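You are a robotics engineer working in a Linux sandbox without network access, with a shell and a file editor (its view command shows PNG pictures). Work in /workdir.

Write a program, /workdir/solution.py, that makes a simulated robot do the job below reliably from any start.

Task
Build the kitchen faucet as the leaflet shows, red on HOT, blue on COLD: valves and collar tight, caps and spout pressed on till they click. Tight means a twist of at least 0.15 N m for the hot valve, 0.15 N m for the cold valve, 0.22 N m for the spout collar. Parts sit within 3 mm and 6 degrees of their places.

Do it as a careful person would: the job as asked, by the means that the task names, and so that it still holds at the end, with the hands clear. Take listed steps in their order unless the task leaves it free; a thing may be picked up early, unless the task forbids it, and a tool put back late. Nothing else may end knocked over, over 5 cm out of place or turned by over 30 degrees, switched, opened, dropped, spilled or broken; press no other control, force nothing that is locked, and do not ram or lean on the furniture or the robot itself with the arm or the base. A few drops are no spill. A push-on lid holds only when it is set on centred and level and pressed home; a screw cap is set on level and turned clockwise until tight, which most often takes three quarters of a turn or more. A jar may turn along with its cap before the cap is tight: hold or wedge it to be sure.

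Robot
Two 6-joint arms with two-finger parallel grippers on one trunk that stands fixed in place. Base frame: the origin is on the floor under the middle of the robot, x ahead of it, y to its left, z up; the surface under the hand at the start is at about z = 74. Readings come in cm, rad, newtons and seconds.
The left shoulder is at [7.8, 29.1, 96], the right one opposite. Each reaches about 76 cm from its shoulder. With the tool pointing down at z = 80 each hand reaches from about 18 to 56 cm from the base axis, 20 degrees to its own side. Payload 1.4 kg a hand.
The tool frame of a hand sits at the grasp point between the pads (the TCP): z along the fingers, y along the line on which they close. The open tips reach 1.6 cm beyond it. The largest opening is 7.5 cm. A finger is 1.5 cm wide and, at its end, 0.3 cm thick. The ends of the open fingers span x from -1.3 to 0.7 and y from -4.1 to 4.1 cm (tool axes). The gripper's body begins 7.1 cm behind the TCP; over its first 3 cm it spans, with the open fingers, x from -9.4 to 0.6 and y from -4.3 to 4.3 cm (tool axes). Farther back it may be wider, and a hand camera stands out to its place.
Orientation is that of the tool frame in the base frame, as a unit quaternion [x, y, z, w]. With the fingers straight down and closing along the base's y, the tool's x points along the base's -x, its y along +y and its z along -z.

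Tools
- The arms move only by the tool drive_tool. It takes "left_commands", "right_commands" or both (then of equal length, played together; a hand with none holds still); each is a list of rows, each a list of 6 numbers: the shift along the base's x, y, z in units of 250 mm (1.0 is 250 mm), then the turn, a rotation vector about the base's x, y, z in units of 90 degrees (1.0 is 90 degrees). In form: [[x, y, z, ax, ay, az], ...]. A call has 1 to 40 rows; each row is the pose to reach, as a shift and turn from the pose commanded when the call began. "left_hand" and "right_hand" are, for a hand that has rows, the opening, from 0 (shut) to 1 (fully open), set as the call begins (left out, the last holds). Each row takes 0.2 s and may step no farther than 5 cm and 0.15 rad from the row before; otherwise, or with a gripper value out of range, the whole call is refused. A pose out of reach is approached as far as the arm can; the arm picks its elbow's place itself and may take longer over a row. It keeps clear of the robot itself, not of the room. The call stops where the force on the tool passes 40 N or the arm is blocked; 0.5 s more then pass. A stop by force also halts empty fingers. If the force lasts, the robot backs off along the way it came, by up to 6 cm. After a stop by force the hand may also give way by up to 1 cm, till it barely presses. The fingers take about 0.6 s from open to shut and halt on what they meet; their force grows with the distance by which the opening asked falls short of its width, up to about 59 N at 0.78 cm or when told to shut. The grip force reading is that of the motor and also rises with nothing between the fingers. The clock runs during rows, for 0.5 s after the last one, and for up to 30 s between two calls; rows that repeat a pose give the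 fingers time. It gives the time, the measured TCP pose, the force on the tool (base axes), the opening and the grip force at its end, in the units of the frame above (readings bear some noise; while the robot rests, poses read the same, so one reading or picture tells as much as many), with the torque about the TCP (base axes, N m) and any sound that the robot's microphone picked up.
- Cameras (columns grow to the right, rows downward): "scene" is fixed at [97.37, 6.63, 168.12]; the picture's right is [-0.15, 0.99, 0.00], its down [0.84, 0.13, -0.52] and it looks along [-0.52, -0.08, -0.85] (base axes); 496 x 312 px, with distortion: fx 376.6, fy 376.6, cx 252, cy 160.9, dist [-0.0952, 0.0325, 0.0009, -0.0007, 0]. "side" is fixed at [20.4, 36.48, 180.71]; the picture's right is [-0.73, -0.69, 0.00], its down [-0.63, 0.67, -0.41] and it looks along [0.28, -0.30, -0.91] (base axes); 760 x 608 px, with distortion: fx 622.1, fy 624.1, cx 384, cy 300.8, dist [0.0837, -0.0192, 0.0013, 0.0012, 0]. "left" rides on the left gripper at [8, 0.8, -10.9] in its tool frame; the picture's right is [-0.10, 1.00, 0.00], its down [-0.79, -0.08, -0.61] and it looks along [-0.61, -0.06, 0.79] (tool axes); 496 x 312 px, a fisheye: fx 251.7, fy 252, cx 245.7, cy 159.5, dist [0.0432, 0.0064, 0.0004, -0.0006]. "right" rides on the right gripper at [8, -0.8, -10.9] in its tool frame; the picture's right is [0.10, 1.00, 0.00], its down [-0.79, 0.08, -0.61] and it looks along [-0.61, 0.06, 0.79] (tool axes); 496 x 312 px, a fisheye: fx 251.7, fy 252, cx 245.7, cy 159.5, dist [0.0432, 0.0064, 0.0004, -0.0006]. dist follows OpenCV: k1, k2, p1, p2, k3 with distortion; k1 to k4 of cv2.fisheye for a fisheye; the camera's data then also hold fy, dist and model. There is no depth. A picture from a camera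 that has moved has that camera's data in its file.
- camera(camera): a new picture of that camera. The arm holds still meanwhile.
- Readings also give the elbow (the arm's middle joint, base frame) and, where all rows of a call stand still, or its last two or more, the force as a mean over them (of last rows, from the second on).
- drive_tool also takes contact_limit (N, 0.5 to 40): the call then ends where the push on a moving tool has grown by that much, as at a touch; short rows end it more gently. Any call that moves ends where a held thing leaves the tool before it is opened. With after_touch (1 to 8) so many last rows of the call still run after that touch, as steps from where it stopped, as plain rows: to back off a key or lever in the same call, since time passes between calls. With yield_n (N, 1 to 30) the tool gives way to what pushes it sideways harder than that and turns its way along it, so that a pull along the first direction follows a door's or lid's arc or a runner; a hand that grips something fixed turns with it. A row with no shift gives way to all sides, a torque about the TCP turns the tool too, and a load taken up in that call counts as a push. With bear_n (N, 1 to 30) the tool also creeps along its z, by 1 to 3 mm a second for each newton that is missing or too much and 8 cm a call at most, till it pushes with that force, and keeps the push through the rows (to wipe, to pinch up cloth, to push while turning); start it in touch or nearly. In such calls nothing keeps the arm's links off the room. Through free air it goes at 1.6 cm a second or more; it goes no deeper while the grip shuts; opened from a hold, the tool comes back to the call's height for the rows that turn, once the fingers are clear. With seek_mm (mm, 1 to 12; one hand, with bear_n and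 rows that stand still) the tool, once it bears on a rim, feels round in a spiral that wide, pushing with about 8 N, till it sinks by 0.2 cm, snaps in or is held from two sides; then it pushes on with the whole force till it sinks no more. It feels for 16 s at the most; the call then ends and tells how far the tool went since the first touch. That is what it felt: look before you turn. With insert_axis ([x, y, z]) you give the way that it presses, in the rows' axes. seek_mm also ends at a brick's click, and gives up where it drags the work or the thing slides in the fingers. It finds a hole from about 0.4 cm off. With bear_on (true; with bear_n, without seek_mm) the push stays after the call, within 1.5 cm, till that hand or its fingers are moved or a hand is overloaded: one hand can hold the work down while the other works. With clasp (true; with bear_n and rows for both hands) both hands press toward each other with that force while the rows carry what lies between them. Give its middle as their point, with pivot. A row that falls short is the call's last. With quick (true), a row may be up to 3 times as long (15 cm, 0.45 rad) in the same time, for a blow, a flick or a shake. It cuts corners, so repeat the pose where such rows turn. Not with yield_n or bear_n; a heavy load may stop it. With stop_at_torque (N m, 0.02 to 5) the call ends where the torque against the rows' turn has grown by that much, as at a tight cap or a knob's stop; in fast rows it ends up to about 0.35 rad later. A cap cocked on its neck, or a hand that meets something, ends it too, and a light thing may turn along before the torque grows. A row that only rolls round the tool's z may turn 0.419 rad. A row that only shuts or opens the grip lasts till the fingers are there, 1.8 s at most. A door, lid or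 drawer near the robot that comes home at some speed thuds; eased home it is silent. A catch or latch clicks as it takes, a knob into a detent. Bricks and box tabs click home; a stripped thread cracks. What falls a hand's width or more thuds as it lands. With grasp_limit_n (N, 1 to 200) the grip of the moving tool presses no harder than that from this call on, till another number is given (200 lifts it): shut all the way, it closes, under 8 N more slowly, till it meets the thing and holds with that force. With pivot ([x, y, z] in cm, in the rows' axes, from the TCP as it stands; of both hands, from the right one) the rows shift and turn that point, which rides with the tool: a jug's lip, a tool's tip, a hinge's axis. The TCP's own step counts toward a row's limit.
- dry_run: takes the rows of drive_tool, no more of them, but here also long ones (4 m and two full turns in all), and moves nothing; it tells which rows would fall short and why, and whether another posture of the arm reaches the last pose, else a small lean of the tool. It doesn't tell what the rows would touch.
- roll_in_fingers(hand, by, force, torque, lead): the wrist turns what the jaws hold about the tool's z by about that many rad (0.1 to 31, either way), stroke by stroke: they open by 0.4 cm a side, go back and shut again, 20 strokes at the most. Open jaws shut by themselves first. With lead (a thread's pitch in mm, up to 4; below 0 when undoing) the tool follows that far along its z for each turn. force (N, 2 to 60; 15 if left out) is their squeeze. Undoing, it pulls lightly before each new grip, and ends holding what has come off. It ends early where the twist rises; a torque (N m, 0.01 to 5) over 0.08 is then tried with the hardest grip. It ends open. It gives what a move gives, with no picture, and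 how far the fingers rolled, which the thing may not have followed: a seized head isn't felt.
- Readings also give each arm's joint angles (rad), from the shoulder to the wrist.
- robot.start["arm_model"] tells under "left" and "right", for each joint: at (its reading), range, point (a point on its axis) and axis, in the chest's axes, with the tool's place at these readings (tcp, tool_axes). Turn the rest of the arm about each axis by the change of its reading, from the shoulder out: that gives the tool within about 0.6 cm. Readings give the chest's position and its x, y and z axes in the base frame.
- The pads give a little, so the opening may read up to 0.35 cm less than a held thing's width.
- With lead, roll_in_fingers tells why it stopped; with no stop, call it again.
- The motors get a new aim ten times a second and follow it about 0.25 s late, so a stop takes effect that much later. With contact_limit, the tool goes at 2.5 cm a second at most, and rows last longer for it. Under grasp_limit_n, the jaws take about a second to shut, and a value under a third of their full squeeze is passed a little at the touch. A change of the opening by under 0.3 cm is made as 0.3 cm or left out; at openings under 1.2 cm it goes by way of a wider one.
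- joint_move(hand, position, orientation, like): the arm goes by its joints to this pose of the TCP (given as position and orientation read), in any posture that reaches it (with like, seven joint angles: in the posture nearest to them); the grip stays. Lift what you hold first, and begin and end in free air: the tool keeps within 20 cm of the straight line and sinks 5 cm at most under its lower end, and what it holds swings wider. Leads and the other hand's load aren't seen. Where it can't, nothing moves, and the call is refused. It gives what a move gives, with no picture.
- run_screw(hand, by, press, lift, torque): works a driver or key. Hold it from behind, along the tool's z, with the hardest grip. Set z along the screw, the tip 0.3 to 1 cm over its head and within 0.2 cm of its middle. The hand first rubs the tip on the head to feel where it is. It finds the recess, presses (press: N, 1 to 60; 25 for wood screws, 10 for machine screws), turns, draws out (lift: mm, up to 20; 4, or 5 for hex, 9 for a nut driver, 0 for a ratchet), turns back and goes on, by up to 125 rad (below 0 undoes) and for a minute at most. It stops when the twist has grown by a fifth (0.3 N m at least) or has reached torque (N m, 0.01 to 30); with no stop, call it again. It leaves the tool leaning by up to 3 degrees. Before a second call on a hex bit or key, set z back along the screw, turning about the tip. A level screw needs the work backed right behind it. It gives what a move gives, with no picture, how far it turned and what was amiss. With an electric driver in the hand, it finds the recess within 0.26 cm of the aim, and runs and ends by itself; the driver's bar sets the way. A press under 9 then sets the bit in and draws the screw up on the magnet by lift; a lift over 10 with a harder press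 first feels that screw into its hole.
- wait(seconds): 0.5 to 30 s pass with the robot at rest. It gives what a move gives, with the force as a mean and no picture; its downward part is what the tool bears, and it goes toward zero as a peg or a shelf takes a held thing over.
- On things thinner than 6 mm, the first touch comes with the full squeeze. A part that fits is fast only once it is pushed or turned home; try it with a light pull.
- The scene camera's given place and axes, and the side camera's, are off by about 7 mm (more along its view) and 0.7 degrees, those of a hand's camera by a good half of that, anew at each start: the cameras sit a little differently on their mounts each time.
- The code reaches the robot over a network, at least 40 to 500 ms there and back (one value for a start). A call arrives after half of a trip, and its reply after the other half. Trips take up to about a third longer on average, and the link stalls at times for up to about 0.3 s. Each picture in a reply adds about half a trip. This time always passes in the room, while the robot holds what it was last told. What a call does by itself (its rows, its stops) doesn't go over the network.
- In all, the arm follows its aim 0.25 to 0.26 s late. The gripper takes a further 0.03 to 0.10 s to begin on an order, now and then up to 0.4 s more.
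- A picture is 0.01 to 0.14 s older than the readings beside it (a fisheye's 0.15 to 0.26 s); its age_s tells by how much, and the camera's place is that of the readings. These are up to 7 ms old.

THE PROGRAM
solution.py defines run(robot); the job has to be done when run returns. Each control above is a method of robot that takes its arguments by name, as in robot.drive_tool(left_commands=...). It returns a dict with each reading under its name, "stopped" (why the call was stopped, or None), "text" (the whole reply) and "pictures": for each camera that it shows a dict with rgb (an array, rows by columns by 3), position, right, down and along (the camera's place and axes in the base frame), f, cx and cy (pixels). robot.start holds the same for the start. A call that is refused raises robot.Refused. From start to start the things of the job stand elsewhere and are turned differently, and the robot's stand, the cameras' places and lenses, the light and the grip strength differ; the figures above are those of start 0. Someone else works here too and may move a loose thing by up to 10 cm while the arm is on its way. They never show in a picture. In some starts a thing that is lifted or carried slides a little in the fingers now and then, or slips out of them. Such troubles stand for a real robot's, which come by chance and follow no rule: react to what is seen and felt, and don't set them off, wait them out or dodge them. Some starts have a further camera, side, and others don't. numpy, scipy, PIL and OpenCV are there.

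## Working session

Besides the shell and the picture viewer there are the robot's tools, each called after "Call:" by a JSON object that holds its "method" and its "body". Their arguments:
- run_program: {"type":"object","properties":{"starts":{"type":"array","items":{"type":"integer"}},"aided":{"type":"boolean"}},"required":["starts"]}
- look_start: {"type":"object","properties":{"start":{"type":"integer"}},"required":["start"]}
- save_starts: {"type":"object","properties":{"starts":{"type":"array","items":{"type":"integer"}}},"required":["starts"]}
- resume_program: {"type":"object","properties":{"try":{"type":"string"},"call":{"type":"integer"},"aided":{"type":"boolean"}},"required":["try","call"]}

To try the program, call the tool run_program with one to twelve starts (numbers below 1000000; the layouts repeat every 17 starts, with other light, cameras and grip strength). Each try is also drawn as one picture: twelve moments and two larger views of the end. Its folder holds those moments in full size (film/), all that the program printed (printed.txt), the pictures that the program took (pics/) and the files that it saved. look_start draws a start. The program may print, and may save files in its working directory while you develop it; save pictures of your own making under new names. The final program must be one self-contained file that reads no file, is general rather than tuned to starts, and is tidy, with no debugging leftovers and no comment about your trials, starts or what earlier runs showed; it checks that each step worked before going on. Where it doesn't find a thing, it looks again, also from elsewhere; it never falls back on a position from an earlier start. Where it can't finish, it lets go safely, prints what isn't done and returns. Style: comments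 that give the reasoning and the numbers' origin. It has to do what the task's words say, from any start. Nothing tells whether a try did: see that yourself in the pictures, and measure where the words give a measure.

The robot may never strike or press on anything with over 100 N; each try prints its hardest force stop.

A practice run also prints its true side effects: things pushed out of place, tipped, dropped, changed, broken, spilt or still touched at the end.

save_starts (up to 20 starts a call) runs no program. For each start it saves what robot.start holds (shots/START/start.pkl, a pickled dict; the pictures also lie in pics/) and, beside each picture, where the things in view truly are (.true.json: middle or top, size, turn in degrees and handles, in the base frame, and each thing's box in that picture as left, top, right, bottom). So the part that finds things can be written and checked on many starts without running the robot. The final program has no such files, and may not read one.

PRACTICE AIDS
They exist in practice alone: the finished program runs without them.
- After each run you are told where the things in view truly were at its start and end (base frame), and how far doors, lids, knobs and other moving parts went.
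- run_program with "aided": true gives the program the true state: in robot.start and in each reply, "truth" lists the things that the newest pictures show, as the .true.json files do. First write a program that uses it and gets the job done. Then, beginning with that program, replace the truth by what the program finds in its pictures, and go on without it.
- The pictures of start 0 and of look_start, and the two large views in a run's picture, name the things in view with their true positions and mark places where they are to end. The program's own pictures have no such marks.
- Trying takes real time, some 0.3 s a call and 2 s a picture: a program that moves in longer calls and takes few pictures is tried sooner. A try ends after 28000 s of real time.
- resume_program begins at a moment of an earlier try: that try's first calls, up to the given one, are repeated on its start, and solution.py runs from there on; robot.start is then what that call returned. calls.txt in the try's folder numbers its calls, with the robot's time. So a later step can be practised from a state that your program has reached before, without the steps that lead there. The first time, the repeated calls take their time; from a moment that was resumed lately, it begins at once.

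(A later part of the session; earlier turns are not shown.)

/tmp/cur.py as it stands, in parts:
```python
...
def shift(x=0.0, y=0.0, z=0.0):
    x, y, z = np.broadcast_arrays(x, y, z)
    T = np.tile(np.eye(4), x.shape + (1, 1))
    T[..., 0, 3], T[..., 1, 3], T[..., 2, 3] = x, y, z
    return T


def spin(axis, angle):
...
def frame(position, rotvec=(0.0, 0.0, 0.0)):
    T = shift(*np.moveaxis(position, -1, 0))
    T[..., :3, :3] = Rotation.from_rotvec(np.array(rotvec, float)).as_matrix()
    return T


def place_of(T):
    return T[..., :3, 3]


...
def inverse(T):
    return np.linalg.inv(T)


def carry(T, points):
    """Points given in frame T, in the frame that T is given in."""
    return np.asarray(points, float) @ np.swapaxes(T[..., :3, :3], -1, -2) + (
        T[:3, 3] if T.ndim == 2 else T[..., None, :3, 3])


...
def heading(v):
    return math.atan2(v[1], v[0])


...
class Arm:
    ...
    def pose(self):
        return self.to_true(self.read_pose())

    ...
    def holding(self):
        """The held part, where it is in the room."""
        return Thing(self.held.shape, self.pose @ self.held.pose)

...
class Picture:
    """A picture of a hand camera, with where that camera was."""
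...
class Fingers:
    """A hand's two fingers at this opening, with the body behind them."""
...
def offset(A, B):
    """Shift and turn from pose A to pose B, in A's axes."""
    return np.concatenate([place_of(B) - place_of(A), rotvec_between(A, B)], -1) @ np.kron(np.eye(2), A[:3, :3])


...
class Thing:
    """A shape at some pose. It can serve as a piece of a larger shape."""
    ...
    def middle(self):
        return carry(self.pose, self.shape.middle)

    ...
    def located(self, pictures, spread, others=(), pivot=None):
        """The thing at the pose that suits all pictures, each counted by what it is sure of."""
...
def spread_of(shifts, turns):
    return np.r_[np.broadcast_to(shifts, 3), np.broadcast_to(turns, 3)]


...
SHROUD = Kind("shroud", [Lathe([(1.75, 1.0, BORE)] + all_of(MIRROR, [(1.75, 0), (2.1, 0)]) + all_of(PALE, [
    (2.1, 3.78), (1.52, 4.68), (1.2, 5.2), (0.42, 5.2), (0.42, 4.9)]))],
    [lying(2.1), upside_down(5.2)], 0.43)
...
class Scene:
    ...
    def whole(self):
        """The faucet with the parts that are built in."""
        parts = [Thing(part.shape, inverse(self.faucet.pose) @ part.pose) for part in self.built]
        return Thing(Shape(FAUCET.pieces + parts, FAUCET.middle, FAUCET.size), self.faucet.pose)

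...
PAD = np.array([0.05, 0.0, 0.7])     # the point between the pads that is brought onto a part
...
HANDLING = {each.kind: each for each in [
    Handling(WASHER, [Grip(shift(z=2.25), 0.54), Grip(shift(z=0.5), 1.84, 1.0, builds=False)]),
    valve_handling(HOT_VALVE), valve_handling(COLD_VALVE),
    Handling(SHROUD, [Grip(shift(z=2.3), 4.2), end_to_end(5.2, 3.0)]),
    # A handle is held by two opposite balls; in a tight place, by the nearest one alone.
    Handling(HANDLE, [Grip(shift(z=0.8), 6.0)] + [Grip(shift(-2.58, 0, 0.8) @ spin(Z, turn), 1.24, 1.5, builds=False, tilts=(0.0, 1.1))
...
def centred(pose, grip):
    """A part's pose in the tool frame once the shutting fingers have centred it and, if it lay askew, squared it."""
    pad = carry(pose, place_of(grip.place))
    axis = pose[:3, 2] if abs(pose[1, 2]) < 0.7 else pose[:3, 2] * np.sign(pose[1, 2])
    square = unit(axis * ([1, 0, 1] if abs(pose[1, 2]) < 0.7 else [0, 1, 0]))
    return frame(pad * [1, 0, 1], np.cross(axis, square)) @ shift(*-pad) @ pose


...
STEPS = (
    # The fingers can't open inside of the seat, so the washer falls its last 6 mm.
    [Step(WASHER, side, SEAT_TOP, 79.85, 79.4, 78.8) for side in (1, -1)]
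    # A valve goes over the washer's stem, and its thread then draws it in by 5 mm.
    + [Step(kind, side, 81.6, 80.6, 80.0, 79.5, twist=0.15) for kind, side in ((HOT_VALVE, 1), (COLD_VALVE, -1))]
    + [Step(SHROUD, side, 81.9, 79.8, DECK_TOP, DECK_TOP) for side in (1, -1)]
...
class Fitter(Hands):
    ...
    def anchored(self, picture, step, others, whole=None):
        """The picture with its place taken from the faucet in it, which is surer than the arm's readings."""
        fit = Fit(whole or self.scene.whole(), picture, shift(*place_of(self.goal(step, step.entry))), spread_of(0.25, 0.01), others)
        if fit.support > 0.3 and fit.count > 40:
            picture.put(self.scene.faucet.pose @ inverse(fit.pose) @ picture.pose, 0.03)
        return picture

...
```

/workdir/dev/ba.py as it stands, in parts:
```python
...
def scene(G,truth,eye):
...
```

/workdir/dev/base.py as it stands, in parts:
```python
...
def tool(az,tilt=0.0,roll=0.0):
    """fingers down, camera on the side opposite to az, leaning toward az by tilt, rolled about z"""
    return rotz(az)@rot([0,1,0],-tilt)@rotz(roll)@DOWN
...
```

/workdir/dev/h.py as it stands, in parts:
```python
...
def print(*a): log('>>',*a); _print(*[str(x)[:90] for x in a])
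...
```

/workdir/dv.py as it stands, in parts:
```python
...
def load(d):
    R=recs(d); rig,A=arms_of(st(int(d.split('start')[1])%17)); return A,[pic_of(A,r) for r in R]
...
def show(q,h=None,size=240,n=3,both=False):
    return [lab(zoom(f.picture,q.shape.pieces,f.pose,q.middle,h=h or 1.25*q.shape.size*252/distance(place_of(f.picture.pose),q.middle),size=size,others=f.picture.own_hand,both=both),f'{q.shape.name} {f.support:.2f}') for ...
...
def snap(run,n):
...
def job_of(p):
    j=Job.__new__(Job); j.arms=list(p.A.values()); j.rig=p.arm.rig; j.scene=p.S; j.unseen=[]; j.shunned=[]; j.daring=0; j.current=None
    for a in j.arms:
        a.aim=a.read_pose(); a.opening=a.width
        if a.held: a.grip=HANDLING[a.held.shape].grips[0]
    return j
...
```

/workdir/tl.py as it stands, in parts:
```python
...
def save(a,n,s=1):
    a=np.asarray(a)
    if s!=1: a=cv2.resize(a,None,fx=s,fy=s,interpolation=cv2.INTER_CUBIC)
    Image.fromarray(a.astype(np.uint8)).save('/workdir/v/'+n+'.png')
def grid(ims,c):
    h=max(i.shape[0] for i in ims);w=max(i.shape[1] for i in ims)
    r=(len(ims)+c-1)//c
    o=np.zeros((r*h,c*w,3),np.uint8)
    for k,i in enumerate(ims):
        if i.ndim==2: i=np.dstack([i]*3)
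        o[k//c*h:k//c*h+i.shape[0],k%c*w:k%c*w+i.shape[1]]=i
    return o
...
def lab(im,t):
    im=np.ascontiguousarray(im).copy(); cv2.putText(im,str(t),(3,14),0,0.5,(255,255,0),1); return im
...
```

```bash
cd /workdir && cat > rb.py <<'E'
# rebuild pictures of a clean run from their json, with the calibration of an aided rerun
from dv import *
from PIL import Image
def clean_pic(base,run,n,cam,width):
    d=f'/workdir/runs/{run}/pics/{n:03d}_{cam}'; j=json.load(open(d+'.json')); j['rgb']=np.array(Image.open(d+'.png').convert('RGB'))
    a=base.A[cam]; axes=np.array([j['right'],j['down'],j['along']]).T
    T=frame(j['position'],Rotation.from_matrix(axes).as_rotvec())@inverse(a.given_mount)
    r=dict(a.rig.readings); r[cam+'_position']=place_of(T).tolist(); r[cam+'_orientation']=Rotation.from_matrix(T[:3,:3]).as_quat().tolist(); r[cam+'_gripper_width']=width
    a.rig.readings=r; a.aim=T
    return Picture(a,j)
E
grep -n "shroud\|SHROUD" src/55_parts.py src/65_grips.py | head -20; python3 - <<'E'
from rb import *
b=snap('043_start143',96)
print([ (t.shape.name,t.middle.round(1)) for t in b.S.built],[ (t.shape.name,t.middle.round(1)) for t in b.S.loose], b.A['right'].held, b.A['left'].held)
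ims=[]
for n,c in ((628,'right'),(641,'right'),(643,'left'),(646,'right'),(648,'left'),(651,'right'),(653,'left'),(658,'right'),(660,'left'),(663,'right'),(665,'left'),(668,'right')):
    p=clean_pic(b,'042_start143',n,c,4.0 if c=='right' else 7.5); print(n,c,place_of(p.tool).round(2),p.tool[:3,2].round(2),p.tool[:3,1].round(2))
    ims.append(lab(p.rgb.copy(),f'{n} {c}'))
save(grid(ims,3),'s')
E
```

```text
src/55_parts.py:85:SHROUD = Kind("shroud", [Lathe([(1.75, 1.0, BORE)] + all_of(MIRROR, [(1.75, 0), (2.1, 0)]) + all_of(PALE, [
src/55_parts.py:88:# Other parts have the same colours on their heads; a shroud then shows a pale rim round a dark bore.
src/55_parts.py:89:SHROUD.patterns.append((SHROUD.rests[-1], np.concatenate([
src/55_parts.py:115:PARTS = [WASHER, WASHER, HOT_VALVE, COLD_VALVE, SHROUD, SHROUD, HANDLE, HANDLE, HOT_CAP, COLD_CAP, SEAL, COLLAR, SPOUT]
src/65_grips.py:88:    Handling(SHROUD, [Grip(shift(z=2.3), 4.2), end_to_end(5.2, 3.0)]),
[('washer', array([44.3,  4.2, 80.2])), ('washer', array([ 43.9, -16.1,  80.2])), ('hot valve', array([44.3,  4.2, 82.8])), ('cold valve', array([ 43.9, -16.1,  82.8])), ('shroud', array([44.3,  4.2, 81. ]))] [('seal', array([ 25.4, -24. ,  74.3])), ('cold cap', array([34.5,  6.9, 74.7])), ('spout', array([ 51.6, -40.5,  83.3])), ('hot cap', array([ 19.8, -29.9,  74.9])), ('handle', array([ 31.5, -37.6,  74.8])), ('collar', array([33.7, -3. , 75.8])), ('handle', array([26.8,  2. , 74.8]))] <dv.Thing object at 0x7f7104a11d30> None
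628 right [23.69 10.72 82.73] [-0.06 -0.12 -0.99] [-0.86  0.51 -0.01]
641 right [ 43.04 -15.5   91.31] [-0.08 -0.09 -0.99] [-0.96  0.29  0.05]
643 left [31.39 -2.78 92.23] [ 0.55 -0.66 -0.5 ] [0.77 0.64 0.  ]
646 right [ 44.31 -14.23  86.2 ] [ 0.01  0.01 -1.  ] [-0.96  0.3  -0.01]
648 left [31.42 -2.77 92.21] [ 0.55 -0.66 -0.5 ] [0.77 0.64 0.  ]
651 right [ 44.58 -14.17  86.16] [ 0.01  0.01 -1.  ] [-0.95  0.3  -0.01]
653 left [31.42 -2.78 92.21] [ 0.55 -0.66 -0.5 ] [0.77 0.64 0.  ]
658 right [ 45.5  -16.47  91.66] [ 0.03 -0.16 -0.99] [-0.96  0.25 -0.07]
660 left [32.4  -3.66 94.13] [ 0.52 -0.62 -0.59] [0.77 0.64 0.01]
663 right [ 44.23 -14.63  86.36] [ 0.11  0.21 -0.97] [-0.96  0.26 -0.05]
665 left [32.42 -3.68 94.15] [ 0.52 -0.62 -0.59] [0.77 0.64 0.01]
668 right [ 44.23 -14.58  86.46] [ 0.1   0.18 -0.98] [-0.97  0.25 -0.05]
```

View /workdir/v/s.png

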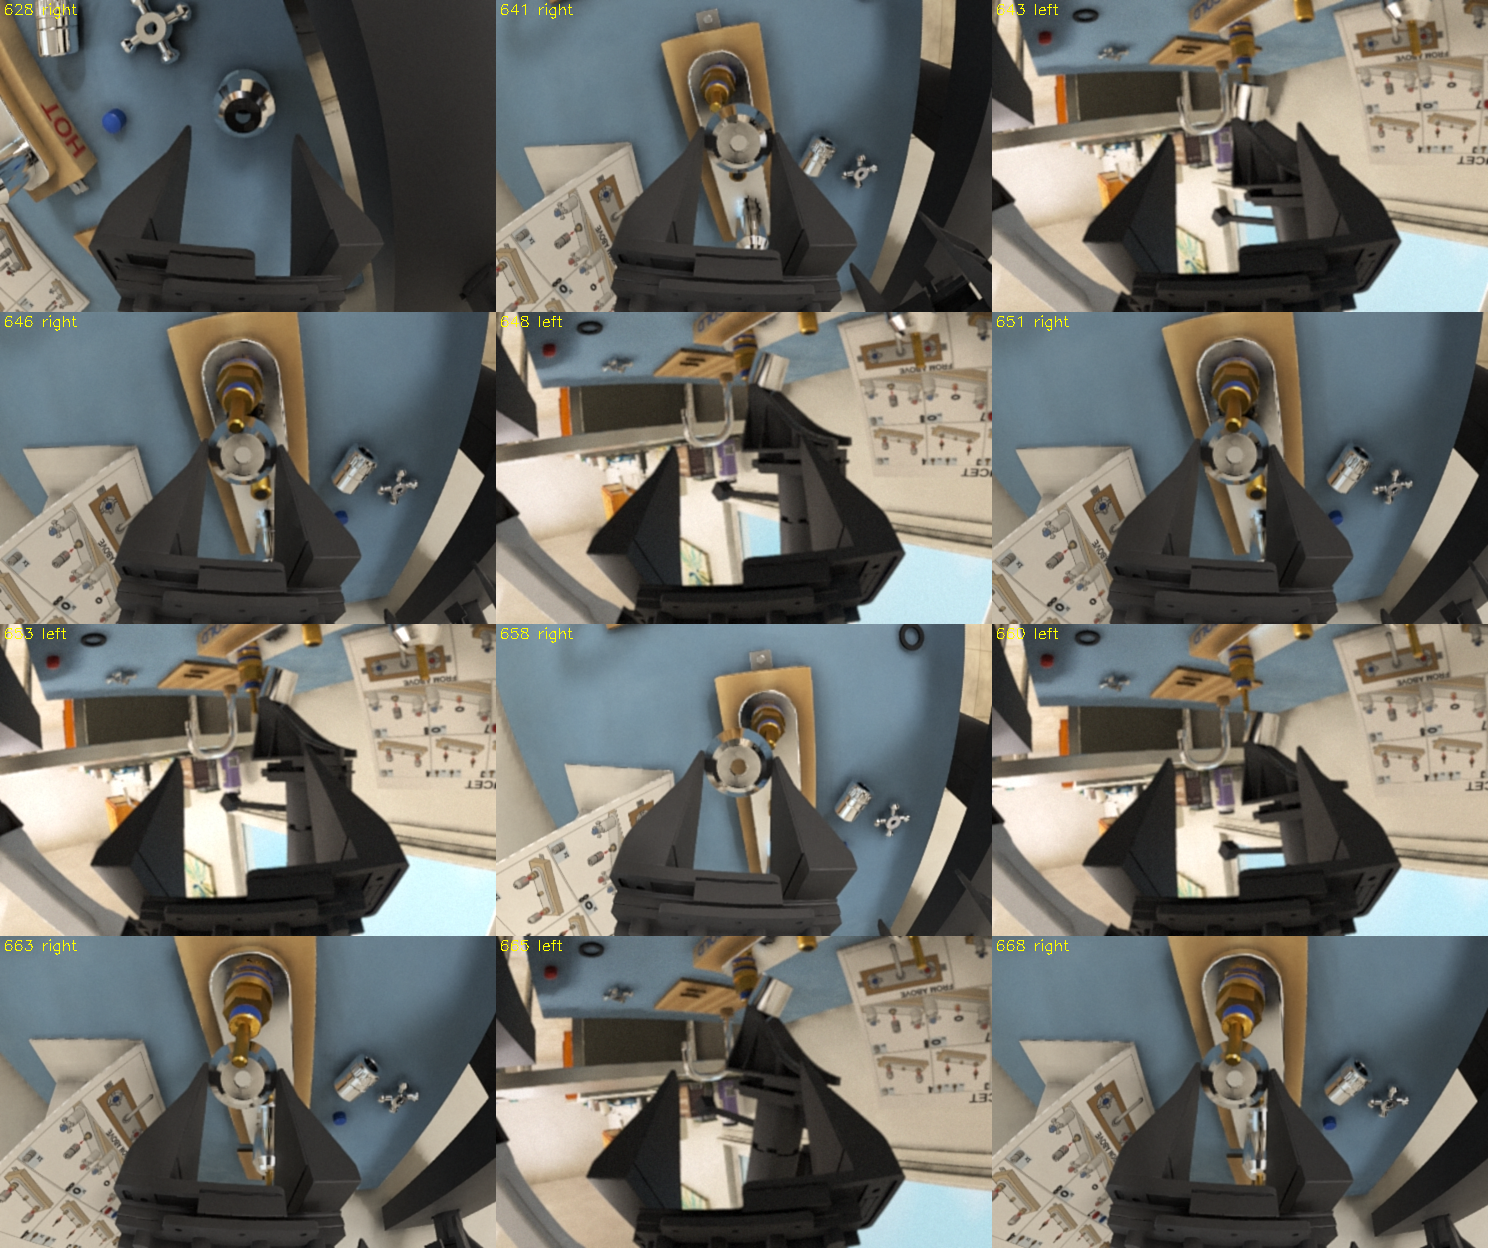

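```bash
cd /workdir && cat > dev/m143.py <<'E'
from rb import *
b=snap('043_start143',96); j=job_of(b); arm=b.A['right']; step=[s for s in STEPS if s.name=='cold shroud'][0]
p=clean_pic(b,'042_start143',628,'right',7.5)
# the hold as take would have it: upright part, pads 2.3 cm over its foot
tool=p.tool; pose=inverse(tool)@shift(*carry(tool,PAD))@shift(z=-2.3); pose=pose@spin(Z,heading(pose[1])-math.pi/2)
grip=HANDLING[SHROUD].grips[0]; held0=centred(pose,grip); print(held0.round(2))
def pics(a,c):
    q=clean_pic(b,'042_start143',c,'left',7.5); p=clean_pic(b,'042_start143',a,'right',4.1); return [p,q]
E
python3 - <<'E'
exec(open('dev/m143.py').read())
import time
ims=[]
for a,c in ((641,643),(646,648),(658,660)):
    P=pics(a,c); arm.held=Thing(SHROUD,held0); held,fingers=arm.holding(),Fingers(arm.width,arm.pose)
    P=[j.anchored(p,step,[held,fingers]) for p in P]
    pivot,others=arm.pose@shift(*PAD),[j.scene.whole(),fingers]
    res=[]
    for sw in (0,-.25,.25,-.5,.5,-.75,.75):
      for slide in [(0,0,0),(0,0,.9)]:
        t=time.time()
        s=Thing(SHROUD,arm.pose@shift(*slide)@shift(*PAD)@spin(Y,sw)@shift(*-PAD)@held0).located(P,spread_of((0.5,0.15,0.5),(0.03,.2,0.1)),others,pivot)
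        o=offset(pivot,s.pose@inverse(held.pose)@pivot)
        print(a,sw,slide,round(s.support,2),[(round(f.support,2),f.count) for f in s.fits],o.round(2),round(time.time()-t,2)); res.append(s)
    s=max(res,key=lambda s:s.support); ims+=show(s,both=True)
save(grid(ims,2),'s')
E
```

```text
[[-0.99  0.    0.14 -0.27]
 [ 0.    1.   -0.    0.  ]
 [-0.14 -0.   -0.99  2.98]
 [ 0.    0.    0.    1.  ]]
641 0 (0, 0, 0) 0.17 [(np.float64(0.19), 251), (np.float64(0.08), 49)] [ 0.33  0.04  0.    0.07 -0.08  0.11] 0.09
641 0 (0, 0, 0.9) 0.3 [(np.float64(0.31), 235), (np.float64(0.26), 66)] [-0.18  0.5   1.49 -0.02  0.07 -0.01] 0.09
641 -0.25 (0, 0, 0) 0.14 [(np.float64(0.16), 231), (np.float64(0.09), 100)] [-0.    0.06  0.3   0.02 -0.27  0.05] 0.09
641 -0.25 (0, 0, 0.9) 0.55 [(np.float64(0.62), 207), (np.float64(0.45), 119)] [-1.04  0.51  2.11 -0.01 -0.29  0.02] 0.09
641 0.25 (0, 0, 0) 0.15 [(np.float64(0.17), 229), (np.float64(0.07), 56)] [ 0.39 -0.19  0.32  0.02  0.23 -0.02] 0.09
641 0.25 (0, 0, 0.9) 0.25 [(np.float64(0.28), 232), (np.float64(0.16), 70)] [ 0.49  0.27  1.19 -0.04  0.23  0.03] 0.09
641 -0.5 (0, 0, 0) 0.16 [(np.float64(0.2), 184), (np.float64(0.08), 103)] [ 0.21  0.06  0.25  0.06 -0.5   0.16] 0.09
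641 -0.5 (0, 0, 0.9) 0.22 [(np.float64(0.27), 218), (np.float64(0.12), 105)] [-0.9   0.18  1.    0.06 -0.78  0.17] 0.1
641 0.5 (0, 0, 0) 0.15 [(np.float64(0.15), 200), (np.float64(0.14), 64)] [ 0.13 -0.1   0.62  0.01  0.44 -0.02] 0.09
641 0.5 (0, 0, 0.9) 0.21 [(np.float64(0.25), 208), (np.float64(0.09), 73)] [ 0.26  0.37  1.15  0.04  0.51 -0.11] 0.09
641 -0.75 (0, 0, 0) 0.21 [(np.float64(0.26), 212), (np.float64(0.12), 101)] [-0.64  0.1   0.65  0.06 -0.76  0.13] 0.1
641 -0.75 (0, 0, 0.9) 0.19 [(np.float64(0.21), 251), (np.float64(0.13), 107)] [ 0.63  0.06  0.97 -0.09 -0.68 -0.18] 0.1
641 0.75 (0, 0, 0) 0.15 [(np.float64(0.14), 195), (np.float64(0.17), 67)] [ 0.1   0.11 -0.25  0.01  0.82 -0.02] 0.09
641 0.75 (0, 0, 0.9) 0.2 [(np.float64(0.25), 207), (np.float64(0.09), 76)] [ 0.56  0.    1.23 -0.02  0.77  0.03] 0.1
646 0 (0, 0, 0) 0.2 [(np.float64(0.23), 235), (np.float64(0.11), 49)] [ 0.38  0.05  0.43 -0.02  0.03 -0.03] 0.09
646 0 (0, 0, 0.9) 0.58 [(np.float64(0.64), 199), (np.float64(0.43), 63)] [-1.06  0.4   1.95 -0.02 -0.29 -0.01] 0.09
646 -0.25 (0, 0, 0) 0.29 [(np.float64(0.32), 160), (np.float64(0.21), 52)] [-0.57  0.16  0.85  0.02 -0.33  0.06] 0.08
646 -0.25 (0, 0, 0.9) 0.55 [(np.float64(0.6), 152), (np.float64(0.47), 64)] [-1.09  0.41  1.98 -0.02 -0.3  -0.  ] 0.09
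646 0.25 (0, 0, 0) 0.16 [(np.float64(0.17), 207), (np.float64(0.14), 54)] [ 0.55  0.09  0.62 -0.    0.34  0.  ] 0.09
646 0.25 (0, 0, 0.9) 0.23 [(np.float64(0.26), 223), (np.float64(0.12), 61)] [ 0.25  0.1   1.19  0.01  0.14 -0.01] 0.1
646 -0.5 (0, 0, 0) 0.3 [(np.float64(0.29), 190), (np.float64(0.33), 90)] [ 0.88  0.1  -0.82  0.03 -0.33  0.08] 0.1
646 -0.5 (0, 0, 0.9) 0.17 [(np.float64(0.22), 180), (np.float64(0.07), 101)] [-0.17  0.25  0.81  0.   -0.42  0.03] 0.09
646 0.5 (0, 0, 0) 0.15 [(np.float64(0.15), 198), (np.float64(0.14), 56)] [ 0.22 -0.15  0.49 -0.01  0.47  0.02] 0.09
646 0.5 (0, 0, 0.9) 0.15 [(np.float64(0.18), 197), (np.float64(0.08), 62)] [ 0.02  0.15  1.05  0.01  0.53 -0.04] 0.1
646 -0.75 (0, 0, 0) 0.2 [(np.float64(0.28), 193), (np.float64(0.06), 103)] [-0.81 -0.01  0.74  0.1  -0.78  0.21] 0.1
646 -0.75 (0, 0, 0.9) 0.18 [(np.float64(0.24), 252), (np.float64(0.06), 106)] [ 0.34 -0.07  1.03 -0.   -0.8  -0.01] 0.11
646 0.75 (0, 0, 0) 0.12 [(np.float64(0.14), 199), (np.float64(0.07), 58)] [ 0.11 -0.16  0.27  0.    0.74 -0.01] 0.09
646 0.75 (0, 0, 0.9) 0.18 [(np.float64(0.25), 184), (np.float64(0.05), 81)] [ 0.04  0.26  1.49 -0.05  1.    0.07] 0.09
658 0 (0, 0, 0) 0.15 [(np.float64(0.15), 229), (np.float64(0.16), 36)] [-0.32 -0.21 -0.06 -0.   -0.05 -0.01] 0.08
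658 0 (0, 0, 0.9) 0.47 [(np.float64(0.56), 164), (np.float64(0.25), 50)] [-0.71 -0.29  2.   -0.   -0.29 -0.02] 0.09
658 -0.25 (0, 0, 0) 0.2 [(np.float64(0.21), 238), (np.float64(0.17), 43)] [-0.13  0.15 -0.12 -0.   -0.26 -0.  ] 0.09
658 -0.25 (0, 0, 0.9) 0.52 [(np.float64(0.56), 207), (np.float64(0.46), 62)] [-0.81 -0.25  2.22 -0.01 -0.28 -0.04] 0.08
658 0.25 (0, 0, 0) 0.15 [(np.float64(0.16), 231), (np.float64(0.15), 36)] [-0.28 -0.23 -0.1  -0.01 -0.05  0.01] 0.08
658 0.25 (0, 0, 0.9) 0.14 [(np.float64(0.14), 222), (np.float64(0.12), 57)] [ 0.22  0.21  1.47  0.03  0.2  -0.04] 0.09
658 -0.5 (0, 0, 0) 0.26 [(np.float64(0.23), 188), (np.float64(0.34), 91)] [ 1.19 -0.29 -0.79 -0.01 -0.34 -0.03] 0.08
658 -0.5 (0, 0, 0.9) 0.21 [(np.float64(0.26), 176), (np.float64(0.11), 81)] [-0.45 -0.21  0.72  0.   -0.48 -0.01] 0.08
658 0.5 (0, 0, 0) 0.13 [(np.float64(0.12), 211), (np.float64(0.18), 57)] [ 0.5   0.14  0.47 -0.01  0.61  0.03] 0.08
658 0.5 (0, 0, 0.9) 0.13 [(np.float64(0.11), 222), (np.float64(0.18), 57)] [ 0.51  0.15  0.52 -0.01  0.6   0.01] 0.08
658 -0.75 (0, 0, 0) 0.11 [(np.float64(0.13), 191), (np.float64(0.08), 94)] [ 0.8  -0.29  0.25 -0.02 -0.51 -0.04] 0.08
658 -0.75 (0, 0, 0.9) 0.15 [(np.float64(0.18), 234), (np.float64(0.09), 104)] [ 0.5   0.15  1.49 -0.03 -0.73 -0.05] 0.09
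658 0.75 (0, 0, 0) 0.11 [(np.float64(0.1), 207), (np.float64(0.15), 57)] [ 0.49  0.13  0.05  0.02  0.77 -0.04] 0.08
658 0.75 (0, 0, 0.9) 0.16 [(np.float64(0.18), 199), (np.float64(0.11), 78)] [ 0.39  0.21  1.51 -0.01  1.   -0.  ] 0.08
```

View /workdir/v/s.png

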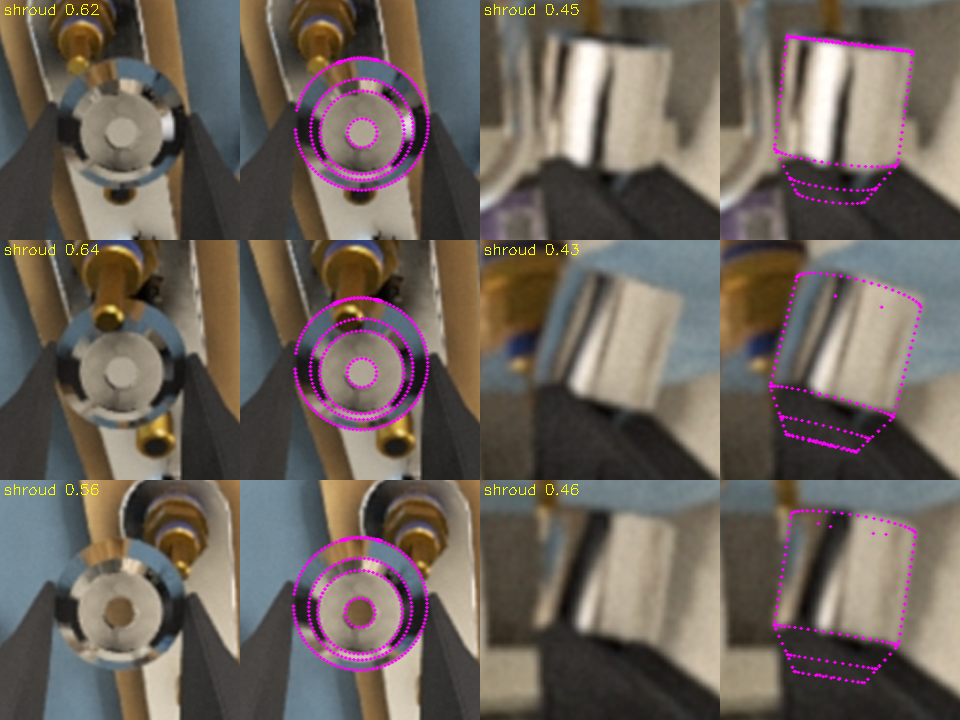

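```bash
cd /workdir && cat dev/h.py; cat dev/g3.py; ls dev; ls -d runs/* | sed 's/_start.*//' | uniq -c | tail -25; du -sh runs
```

```text
# ---------------------------------------------------------------- dev harness
import os,pickle,time,traceback,resource
np.set_printoptions(precision=2,suppress=True,linewidth=200)
START=int(os.getcwd().split('start')[-1]); LOG=open('log.txt','w',buffering=1)
NAMES={'jumper washer':WASHER,'hot valve':HOT_VALVE,'cold valve':COLD_VALVE,'valve shroud':SHROUD,'cross handle':HANDLE,'hot index cap':HOT_CAP,'cold index cap':COLD_CAP,'spout seal':SEAL,'spout collar':COLLAR,'swan neck spout':SPOUT}
BY={k.name:k for k in PARTS}
FAU=[(53.5,0),(48.5,0),(38.5,-5),(43.5,-5),(43.5,5),(53.5,-5),(53.5,5),(43.5,-5),(38.5,5),(53.5,5),(48.5,5),(53.5,0),(53.5,5),(53.5,-5),(43.5,0),(43.5,0),(53.5,5)][START%17]
SEEN={}; J=None; NP=[0]; NC=[0]; TRUTH=[[]]; CTX=['']
def log(*a): LOG.write(f"[{NC[0]} {J.rig.readings['clock']:.0f}s] "+' '.join(str(x) for x in a)+'\n')
def pack(t): return t and (t.shape.name,t.pose)
def state(j):
    s=j.scene
    return dict(cal={a.name:(a.errors,a.fingertips) for a in j.arms},held={a.name:pack(a.held) for a in j.arms},scene=s and (s.faucet.pose,s.spout_board,s.valve_board,s.leaflet,[pack(q) for q in s.loose],[pack(q) for q in s.built],s.hot_is_left))
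def restore(j,d):
    for a in j.arms: a.errors,a.fingertips=d['cal'][a.name]
    F,sb,vb,lf,L,B,h=d['scene']; s=j.scene=Scene(F); s.spout_board,s.valve_board,s.leaflet,s.hot_is_left=sb,vb,lf,h
    s.loose=[Thing(BY[n],T) for n,T in L]; [setattr(q,'rating',.9) for q in s.loose]; s.built=[Thing(BY[n],T) for n,T in B]
def versus(q):
    "estimate minus truth of the middle, in the true frame"
    G=shift(*FAU)@inverse(J.scene.faucet.pose); m=carry(G,q.middle); c=[t for t in TRUTH[0] if NAMES.get(t['name']) is q.shape]
    if not c: return 'no truth'
    t=min(c,key=lambda t:distance(t['centre'],m)); return f"err {m-t['centre']} tilt {math.degrees(math.acos(np.clip(q.pose[2,2],-1,1))):.0f}/{t['tilt']} true {t['centre']} yaw {t['yaw']}"
_call=Rig.call
def call(s,name,**k):
    r=_call(s,name,**k); NC[0]+=1
    if name=='camera':
        NP[0]+=1; TRUTH[0]=r.get('truth') or []; SEEN.update({(t['name'],k):t for t in TRUTH[0] if t['name'] in NAMES for k in [[u for u in TRUTH[0] if u['name']==t['name']].index(t)]}); p=dict(r['pictures'][k['camera']]); p['rgb']=cv2.imencode('.png',p['rgb'])[1]
        pickle.dump(dict(cam=k['camera'],tag=CTX[0],n=NP[0],call=NC[0],pic=p,r={a:b for a,b in s.readings.items() if a not in('pictures','text','arm_model','truth')},truth=r.get('truth'),state=state(J)),open(f'snap{NP[0]:04d}.pkl','wb'))
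    else:
        x=[l for l in r['text'].split('\n') if 'heard' in l or 'reach' in l]
        if x or (r['stopped'] and 'asked' not in r['stopped']): log('   !',r['stopped'],*[l[:200] for l in x])
    return r
Rig.call=call
def traced(cls,name,show):
    f=getattr(cls,name)
    def g(s,*a,**k):
        old=CTX[0]; CTX[0]=name
        try: r=f(s,*a,**k)
        except Setback as e: log('  ',name,'SETBACK',e); raise
        finally: CTX[0]=old
        x=show(s,r,*a,**k)
        if x: log('  ',name,x)
        return r
    setattr(cls,name,g)
def tl(T): return round(math.degrees(math.acos(np.clip(-T[2,2],-1,1))))
def sup(q): return ' '.join(f'{f.support:.2f}/{f.count}' for f in q.fits)
def names(L): return [(q.shape.name,round(float(q.rating),2),np.round(q.middle,1).tolist()) for q in L]
traced(Job,'next_move',lambda s,m,part,step,*a,**k: f"{part.shape.name} "+('NONE' if m.arm is None else f"{m.arm.name} grip {HANDLING[part.shape].grips.index(m.grip)} cost {m.cost:.1f} risk {m.risk:.1f} tilt {tl(m.pick)}>{tl(m.put)} from {part.middle} rest {None if m.rest is None else (place_of(m.rest),upright(m.rest))}"))
traced(Job,'inspect',lambda s,r,part,arm: f"pic {NP[0]} {r[0].rating:.2f} {sup(r[0])} moved {r[0].middle-part.middle} {versus(r[0])}")
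_search=Job.search; WHOLE=[0]; MAXWHOLE=[2]
def search(s,p,near=None,**k):
    if near is None and NP[0]>40:
        WHOLE[0]+=1
        if WHOLE[0]>MAXWHOLE[0]: raise Defeat('dev: too many searches')
    before=list(s.scene.loose); m=[x.name for x in s.scene.missing()]; CTX[0]='search'; _search(s,p,near,**k)
    log(f"   search pic {NP[0]} for {m} near {near} {k} found {names([q for q in s.scene.loose if q not in before])} truth",[(t['name'],t['centre'],t['tilt']) for t in SEEN.values() if NAMES[t['name']].name in m])
Job.search=search
traced(Job,'take',lambda s,r,m,part,p: f"pic {NP[0]} {SUP[0][-1]} width {m.arm.width} force {m.arm.reading('grasp_force')} hold {place_of(m.arm.held.pose)}")
traced(Job,'set_down',lambda s,r,*a: 'ok')
traced(Job,'lay_aside',lambda s,r,*a: 'ok')
traced(Job,'measure',lambda s,r,arm,step,**k: f"pic {NP[0]} d {r:.2f} off {s.sideways(arm,step)[:2]} z {arm.holding().pose[2,3]:.2f} hold {place_of(arm.held.pose)} {SUP[0][-1-bool(k.get('may_have_slid')):]} {versus(arm.holding())}")
traced(Job,'check',lambda s,r,arm,step,p=None: f"pic {NP[0]} {'BLIND ' if p is None else ''}{r[1]} rating {r[0].rating:.2f} {sup(r[0])} off {place_of(r[0].pose)-place_of(s.goal(step,step.release if step.twist else step.seated))} {versus(Thing(step.kind,r[0].pose))}")
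traced(Job,'strokes',lambda s,r,*a: f"{r[0].name} {np.array(r[1:])}")
traced(Job,'screw',lambda s,r,*a: f"tight")
traced(Job,'insert',lambda s,r,*a: None)
traced(Job,'holds_twist',lambda s,r,arm,c,t: f"{r} need {t:.2f} {TR[-6:]}")
traced(Job,'approach',lambda s,r,arm,g: not r and f"FAILED {place_of(arm.pose)-place_of(g)}")
SUP=[[]]; TR=[]; _loc=Thing.located
def located(s,*a,**k):
    r=_loc(s,*a,**k); SUP[0]=(SUP[0]+[sup(r)])[-4:]; return r
Thing.located=located
TRACE=open('trace.pkl','wb'); SINK=[None]; _send=Arm.send
def send(s,poses,**k):
    a0=s.aim; r=_send(s,poses,**k)
    pickle.dump(dict(n=NC[0],ctx=CTX[0],arm=s.name,a0=a0,aim=poses[-1],rows=len(poses),k=k,ok=r,read=s.read_pose(),true=s.pose,q=s.reading('joint angles'),f=s.reading('force'),t=s.reading('ft_torque'),w=s.width,clock=s.rig.readings['clock']),TRACE); TRACE.flush()
    TR.append(s.reading('ft_torque')[2])
    if SINK[0] is not None: SINK[0].append(f"{zof(s):.2f}/{s.reading('force')[2]:.0f}")
    if 'stop_at_torque' in k: STROKES.append(f"{'' if r else '!'}{s.reading('ft_torque')[2]:.2f}/{s.reading('force')[2]:.0f}/{s.pose[2,3]:.2f}/{s.width}")
    return r
STROKES=[]; _screw=Job.screw
def screw(s,*a):
    try: return _screw(s,*a)
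    finally: log('     strokes',*STROKES); STROKES.clear()
Job.screw=screw
def zof(a): return a.holding().pose[2,3] if a.held else carry(a.pose,[.13,0,TIP])[2]
Arm.send=send; _sink=Job.sink
def sink(s,arm,depth,push,*a,**k):
    SINK[0]=[f"{zof(arm):.2f}/{arm.reading('force')[2]:.0f}"]
    try: return _sink(s,arm,depth,push,*a,**k)
    finally: log(f'   sink {depth:.2f} {push}',*(SINK[0] if len(SINK[0])<14 else SINK[0][:3]+['..']+SINK[0][-10:]),'' if arm.held is None else f'foot {place_of(inverse(s.scene.faucet.pose)@arm.holding().pose)[:2]}'); SINK[0]=None
Job.sink=sink; _do=Job.do
def do(s,step): log('STEP',step.name); return _do(s,step)
Job.do=do
_print=print
def print(*a): log('>>',*a); _print(*[str(x)[:90] for x in a])
_survey=Job.survey; FRESH=[False]
def survey(j):
    f=f'/workdir/v/cache{START}.pkl'
    if os.path.exists(f) and not FRESH[0]: return restore(j,pickle.load(open(f,'rb')))
    _survey(j); log('survey',NP[0],'faucet',j.scene.faucet.pose[:2,3]-FAU,j.scene.hot_is_left,'missing',[k.name for k in j.scene.missing()],'cpu',round(time.process_time()))
    log('loose',[(q.shape.name,round(float(q.rating),2)) for q in j.scene.loose])
    pickle.dump(state(j),open(f,'wb'))
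Job.survey=survey; _init=Job.__init__
def init(j,robot):
    global J
    pickle.dump(dict(robot.start),open('start.pkl','wb')); _init(j,robot); J=j
Job.__init__=init
def begin(robot): j=Job(robot); j.survey(); return j
def guarded(f):
    def run(robot):
        try: f(robot)
        except Exception: x=traceback.format_exc(); log(x); _print(x[-200:])
        log('END cpu',round(time.process_time()),'MB',resource.getrusage(0).ru_maxrss//1024,'pics',NP[0])
    return run
traced(Job,'ease_down',lambda s,r,step,seal: f"{r.name} high {-unit(seal.pose[:3,2]*[1,1,0])} tool y {r.pose[:3,1]} tilt {tl(r.pose)}")
_press=Job.press
def press(s,arm,push):
    SINK[0]=[f"{zof(arm):.2f}/{arm.reading('force')[2]:.0f}"]; c=s.rig.clicks
    try: return _press(s,arm,push)
    finally: log(f'   press {push} click {s.rig.clicks-c}',*(SINK[0] if len(SINK[0])<16 else SINK[0][:4]+['..']+SINK[0][-11:]),f'foot {place_of(inverse(s.scene.faucet.pose)@arm.holding().pose)[:2]}'); SINK[0]=None
Job.press=press
_sq=Job.square_up
def square_up(s,step,spout):
    _tl=Job.try_looks
    def tlk(s,*a):
        y=math.degrees(heading((inverse(s.goal(step,0))@spout.pose)[:,0])); r=_tl(s,*a)
        log('   square: believed',round(y,1),'pics',NP[0],'truth',[(t['yaw'],t['centre']) for t in TRUTH[0] if 'swan' in t['name']]); return r
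    Job.try_looks=tlk; CTX[0]='square'
    try: return _sq(s,step,spout)
    finally: Job.try_looks=_tl; log('   square end',round(math.degrees(heading((inverse(s.goal(step,0))@spout.pose)[:,0])),1),SUP[0][-1])
Job.square_up=square_up

_shove=Job.shove
def shove(s,part,most):
    m0=part.middle; CTX[0]='shove'; r=_shove(s,part,most); log('   shove',part.shape.name,'most',round(most,1),r,'pic',NP[0],'from',m0,'by',part.middle-m0); return r
Job.shove=shove
_sf=Job.search_faucet
def search_faucet(s):
    before=list(s.scene.loose); m=[x.name for x in s.scene.missing()]; CTX[0]='faucet'; _sf(s)
    log(f"   search_faucet pic {NP[0]} for {m} found {names([q for q in s.scene.loose if q not in before])} truth",[(t['name'],t['centre'],t['tilt']) for t in SEEN.values() if NAMES[t['name']].name in m])
Job.search_faucet=search_faucet
FRESH[0]=True
run=guarded(run)
ba.py
base.py
bias.py
boards.py
col.py
col2.py
col3.py
drops.py
drops2.py
e1.py
e2.py
e3.py
e4.py
e5.py
e6.py
ed.py
em.py
exp.py
f1.py
f2.py
f3.py
f4.py
f5.py
f6.py
f7.py
fing.py
fing2.py
g1.py
g10.py
g11.py
g2.py
g3.py
g4.py
g5.py
g6.py
g7.py
g8.py
g9.py
h.py
lay.py
m143.py
p1.py
p2.py
p3.py
p4.py
p5.py
p6.py
p7.py
par.sh
prof.py
prof2.py
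q1.py
q2.py
rec.py
s1.py
s2.py
s3.py
s4.py
s5.py
s6.py
t1.py
t10.py
t11.py
t12.py
t13.py
t14.py
t15.py
t16.py
t17.py
t18.py
t19.py
t2.py
t20.py
t21.py
t22.py
t23.py
t3.py
t4.py
t5.py
t6.py
t7.py
t8.py
t9.py
x.py
      2 runs/019
      2 runs/020
      1 runs/021
      1 runs/022
      4 runs/023
      6 runs/024
      8 runs/025
      8 runs/026
      8 runs/027
     12 runs/028
     12 runs/029
     12 runs/030
     12 runs/031
     12 runs/032
      1 runs/033
     12 runs/034
     12 runs/035
     12 runs/036
     12 runs/037
     10 runs/038
     12 runs/039
     12 runs/040
      8 runs/041
     12 runs/042
      2 runs/043
14G	runs
```

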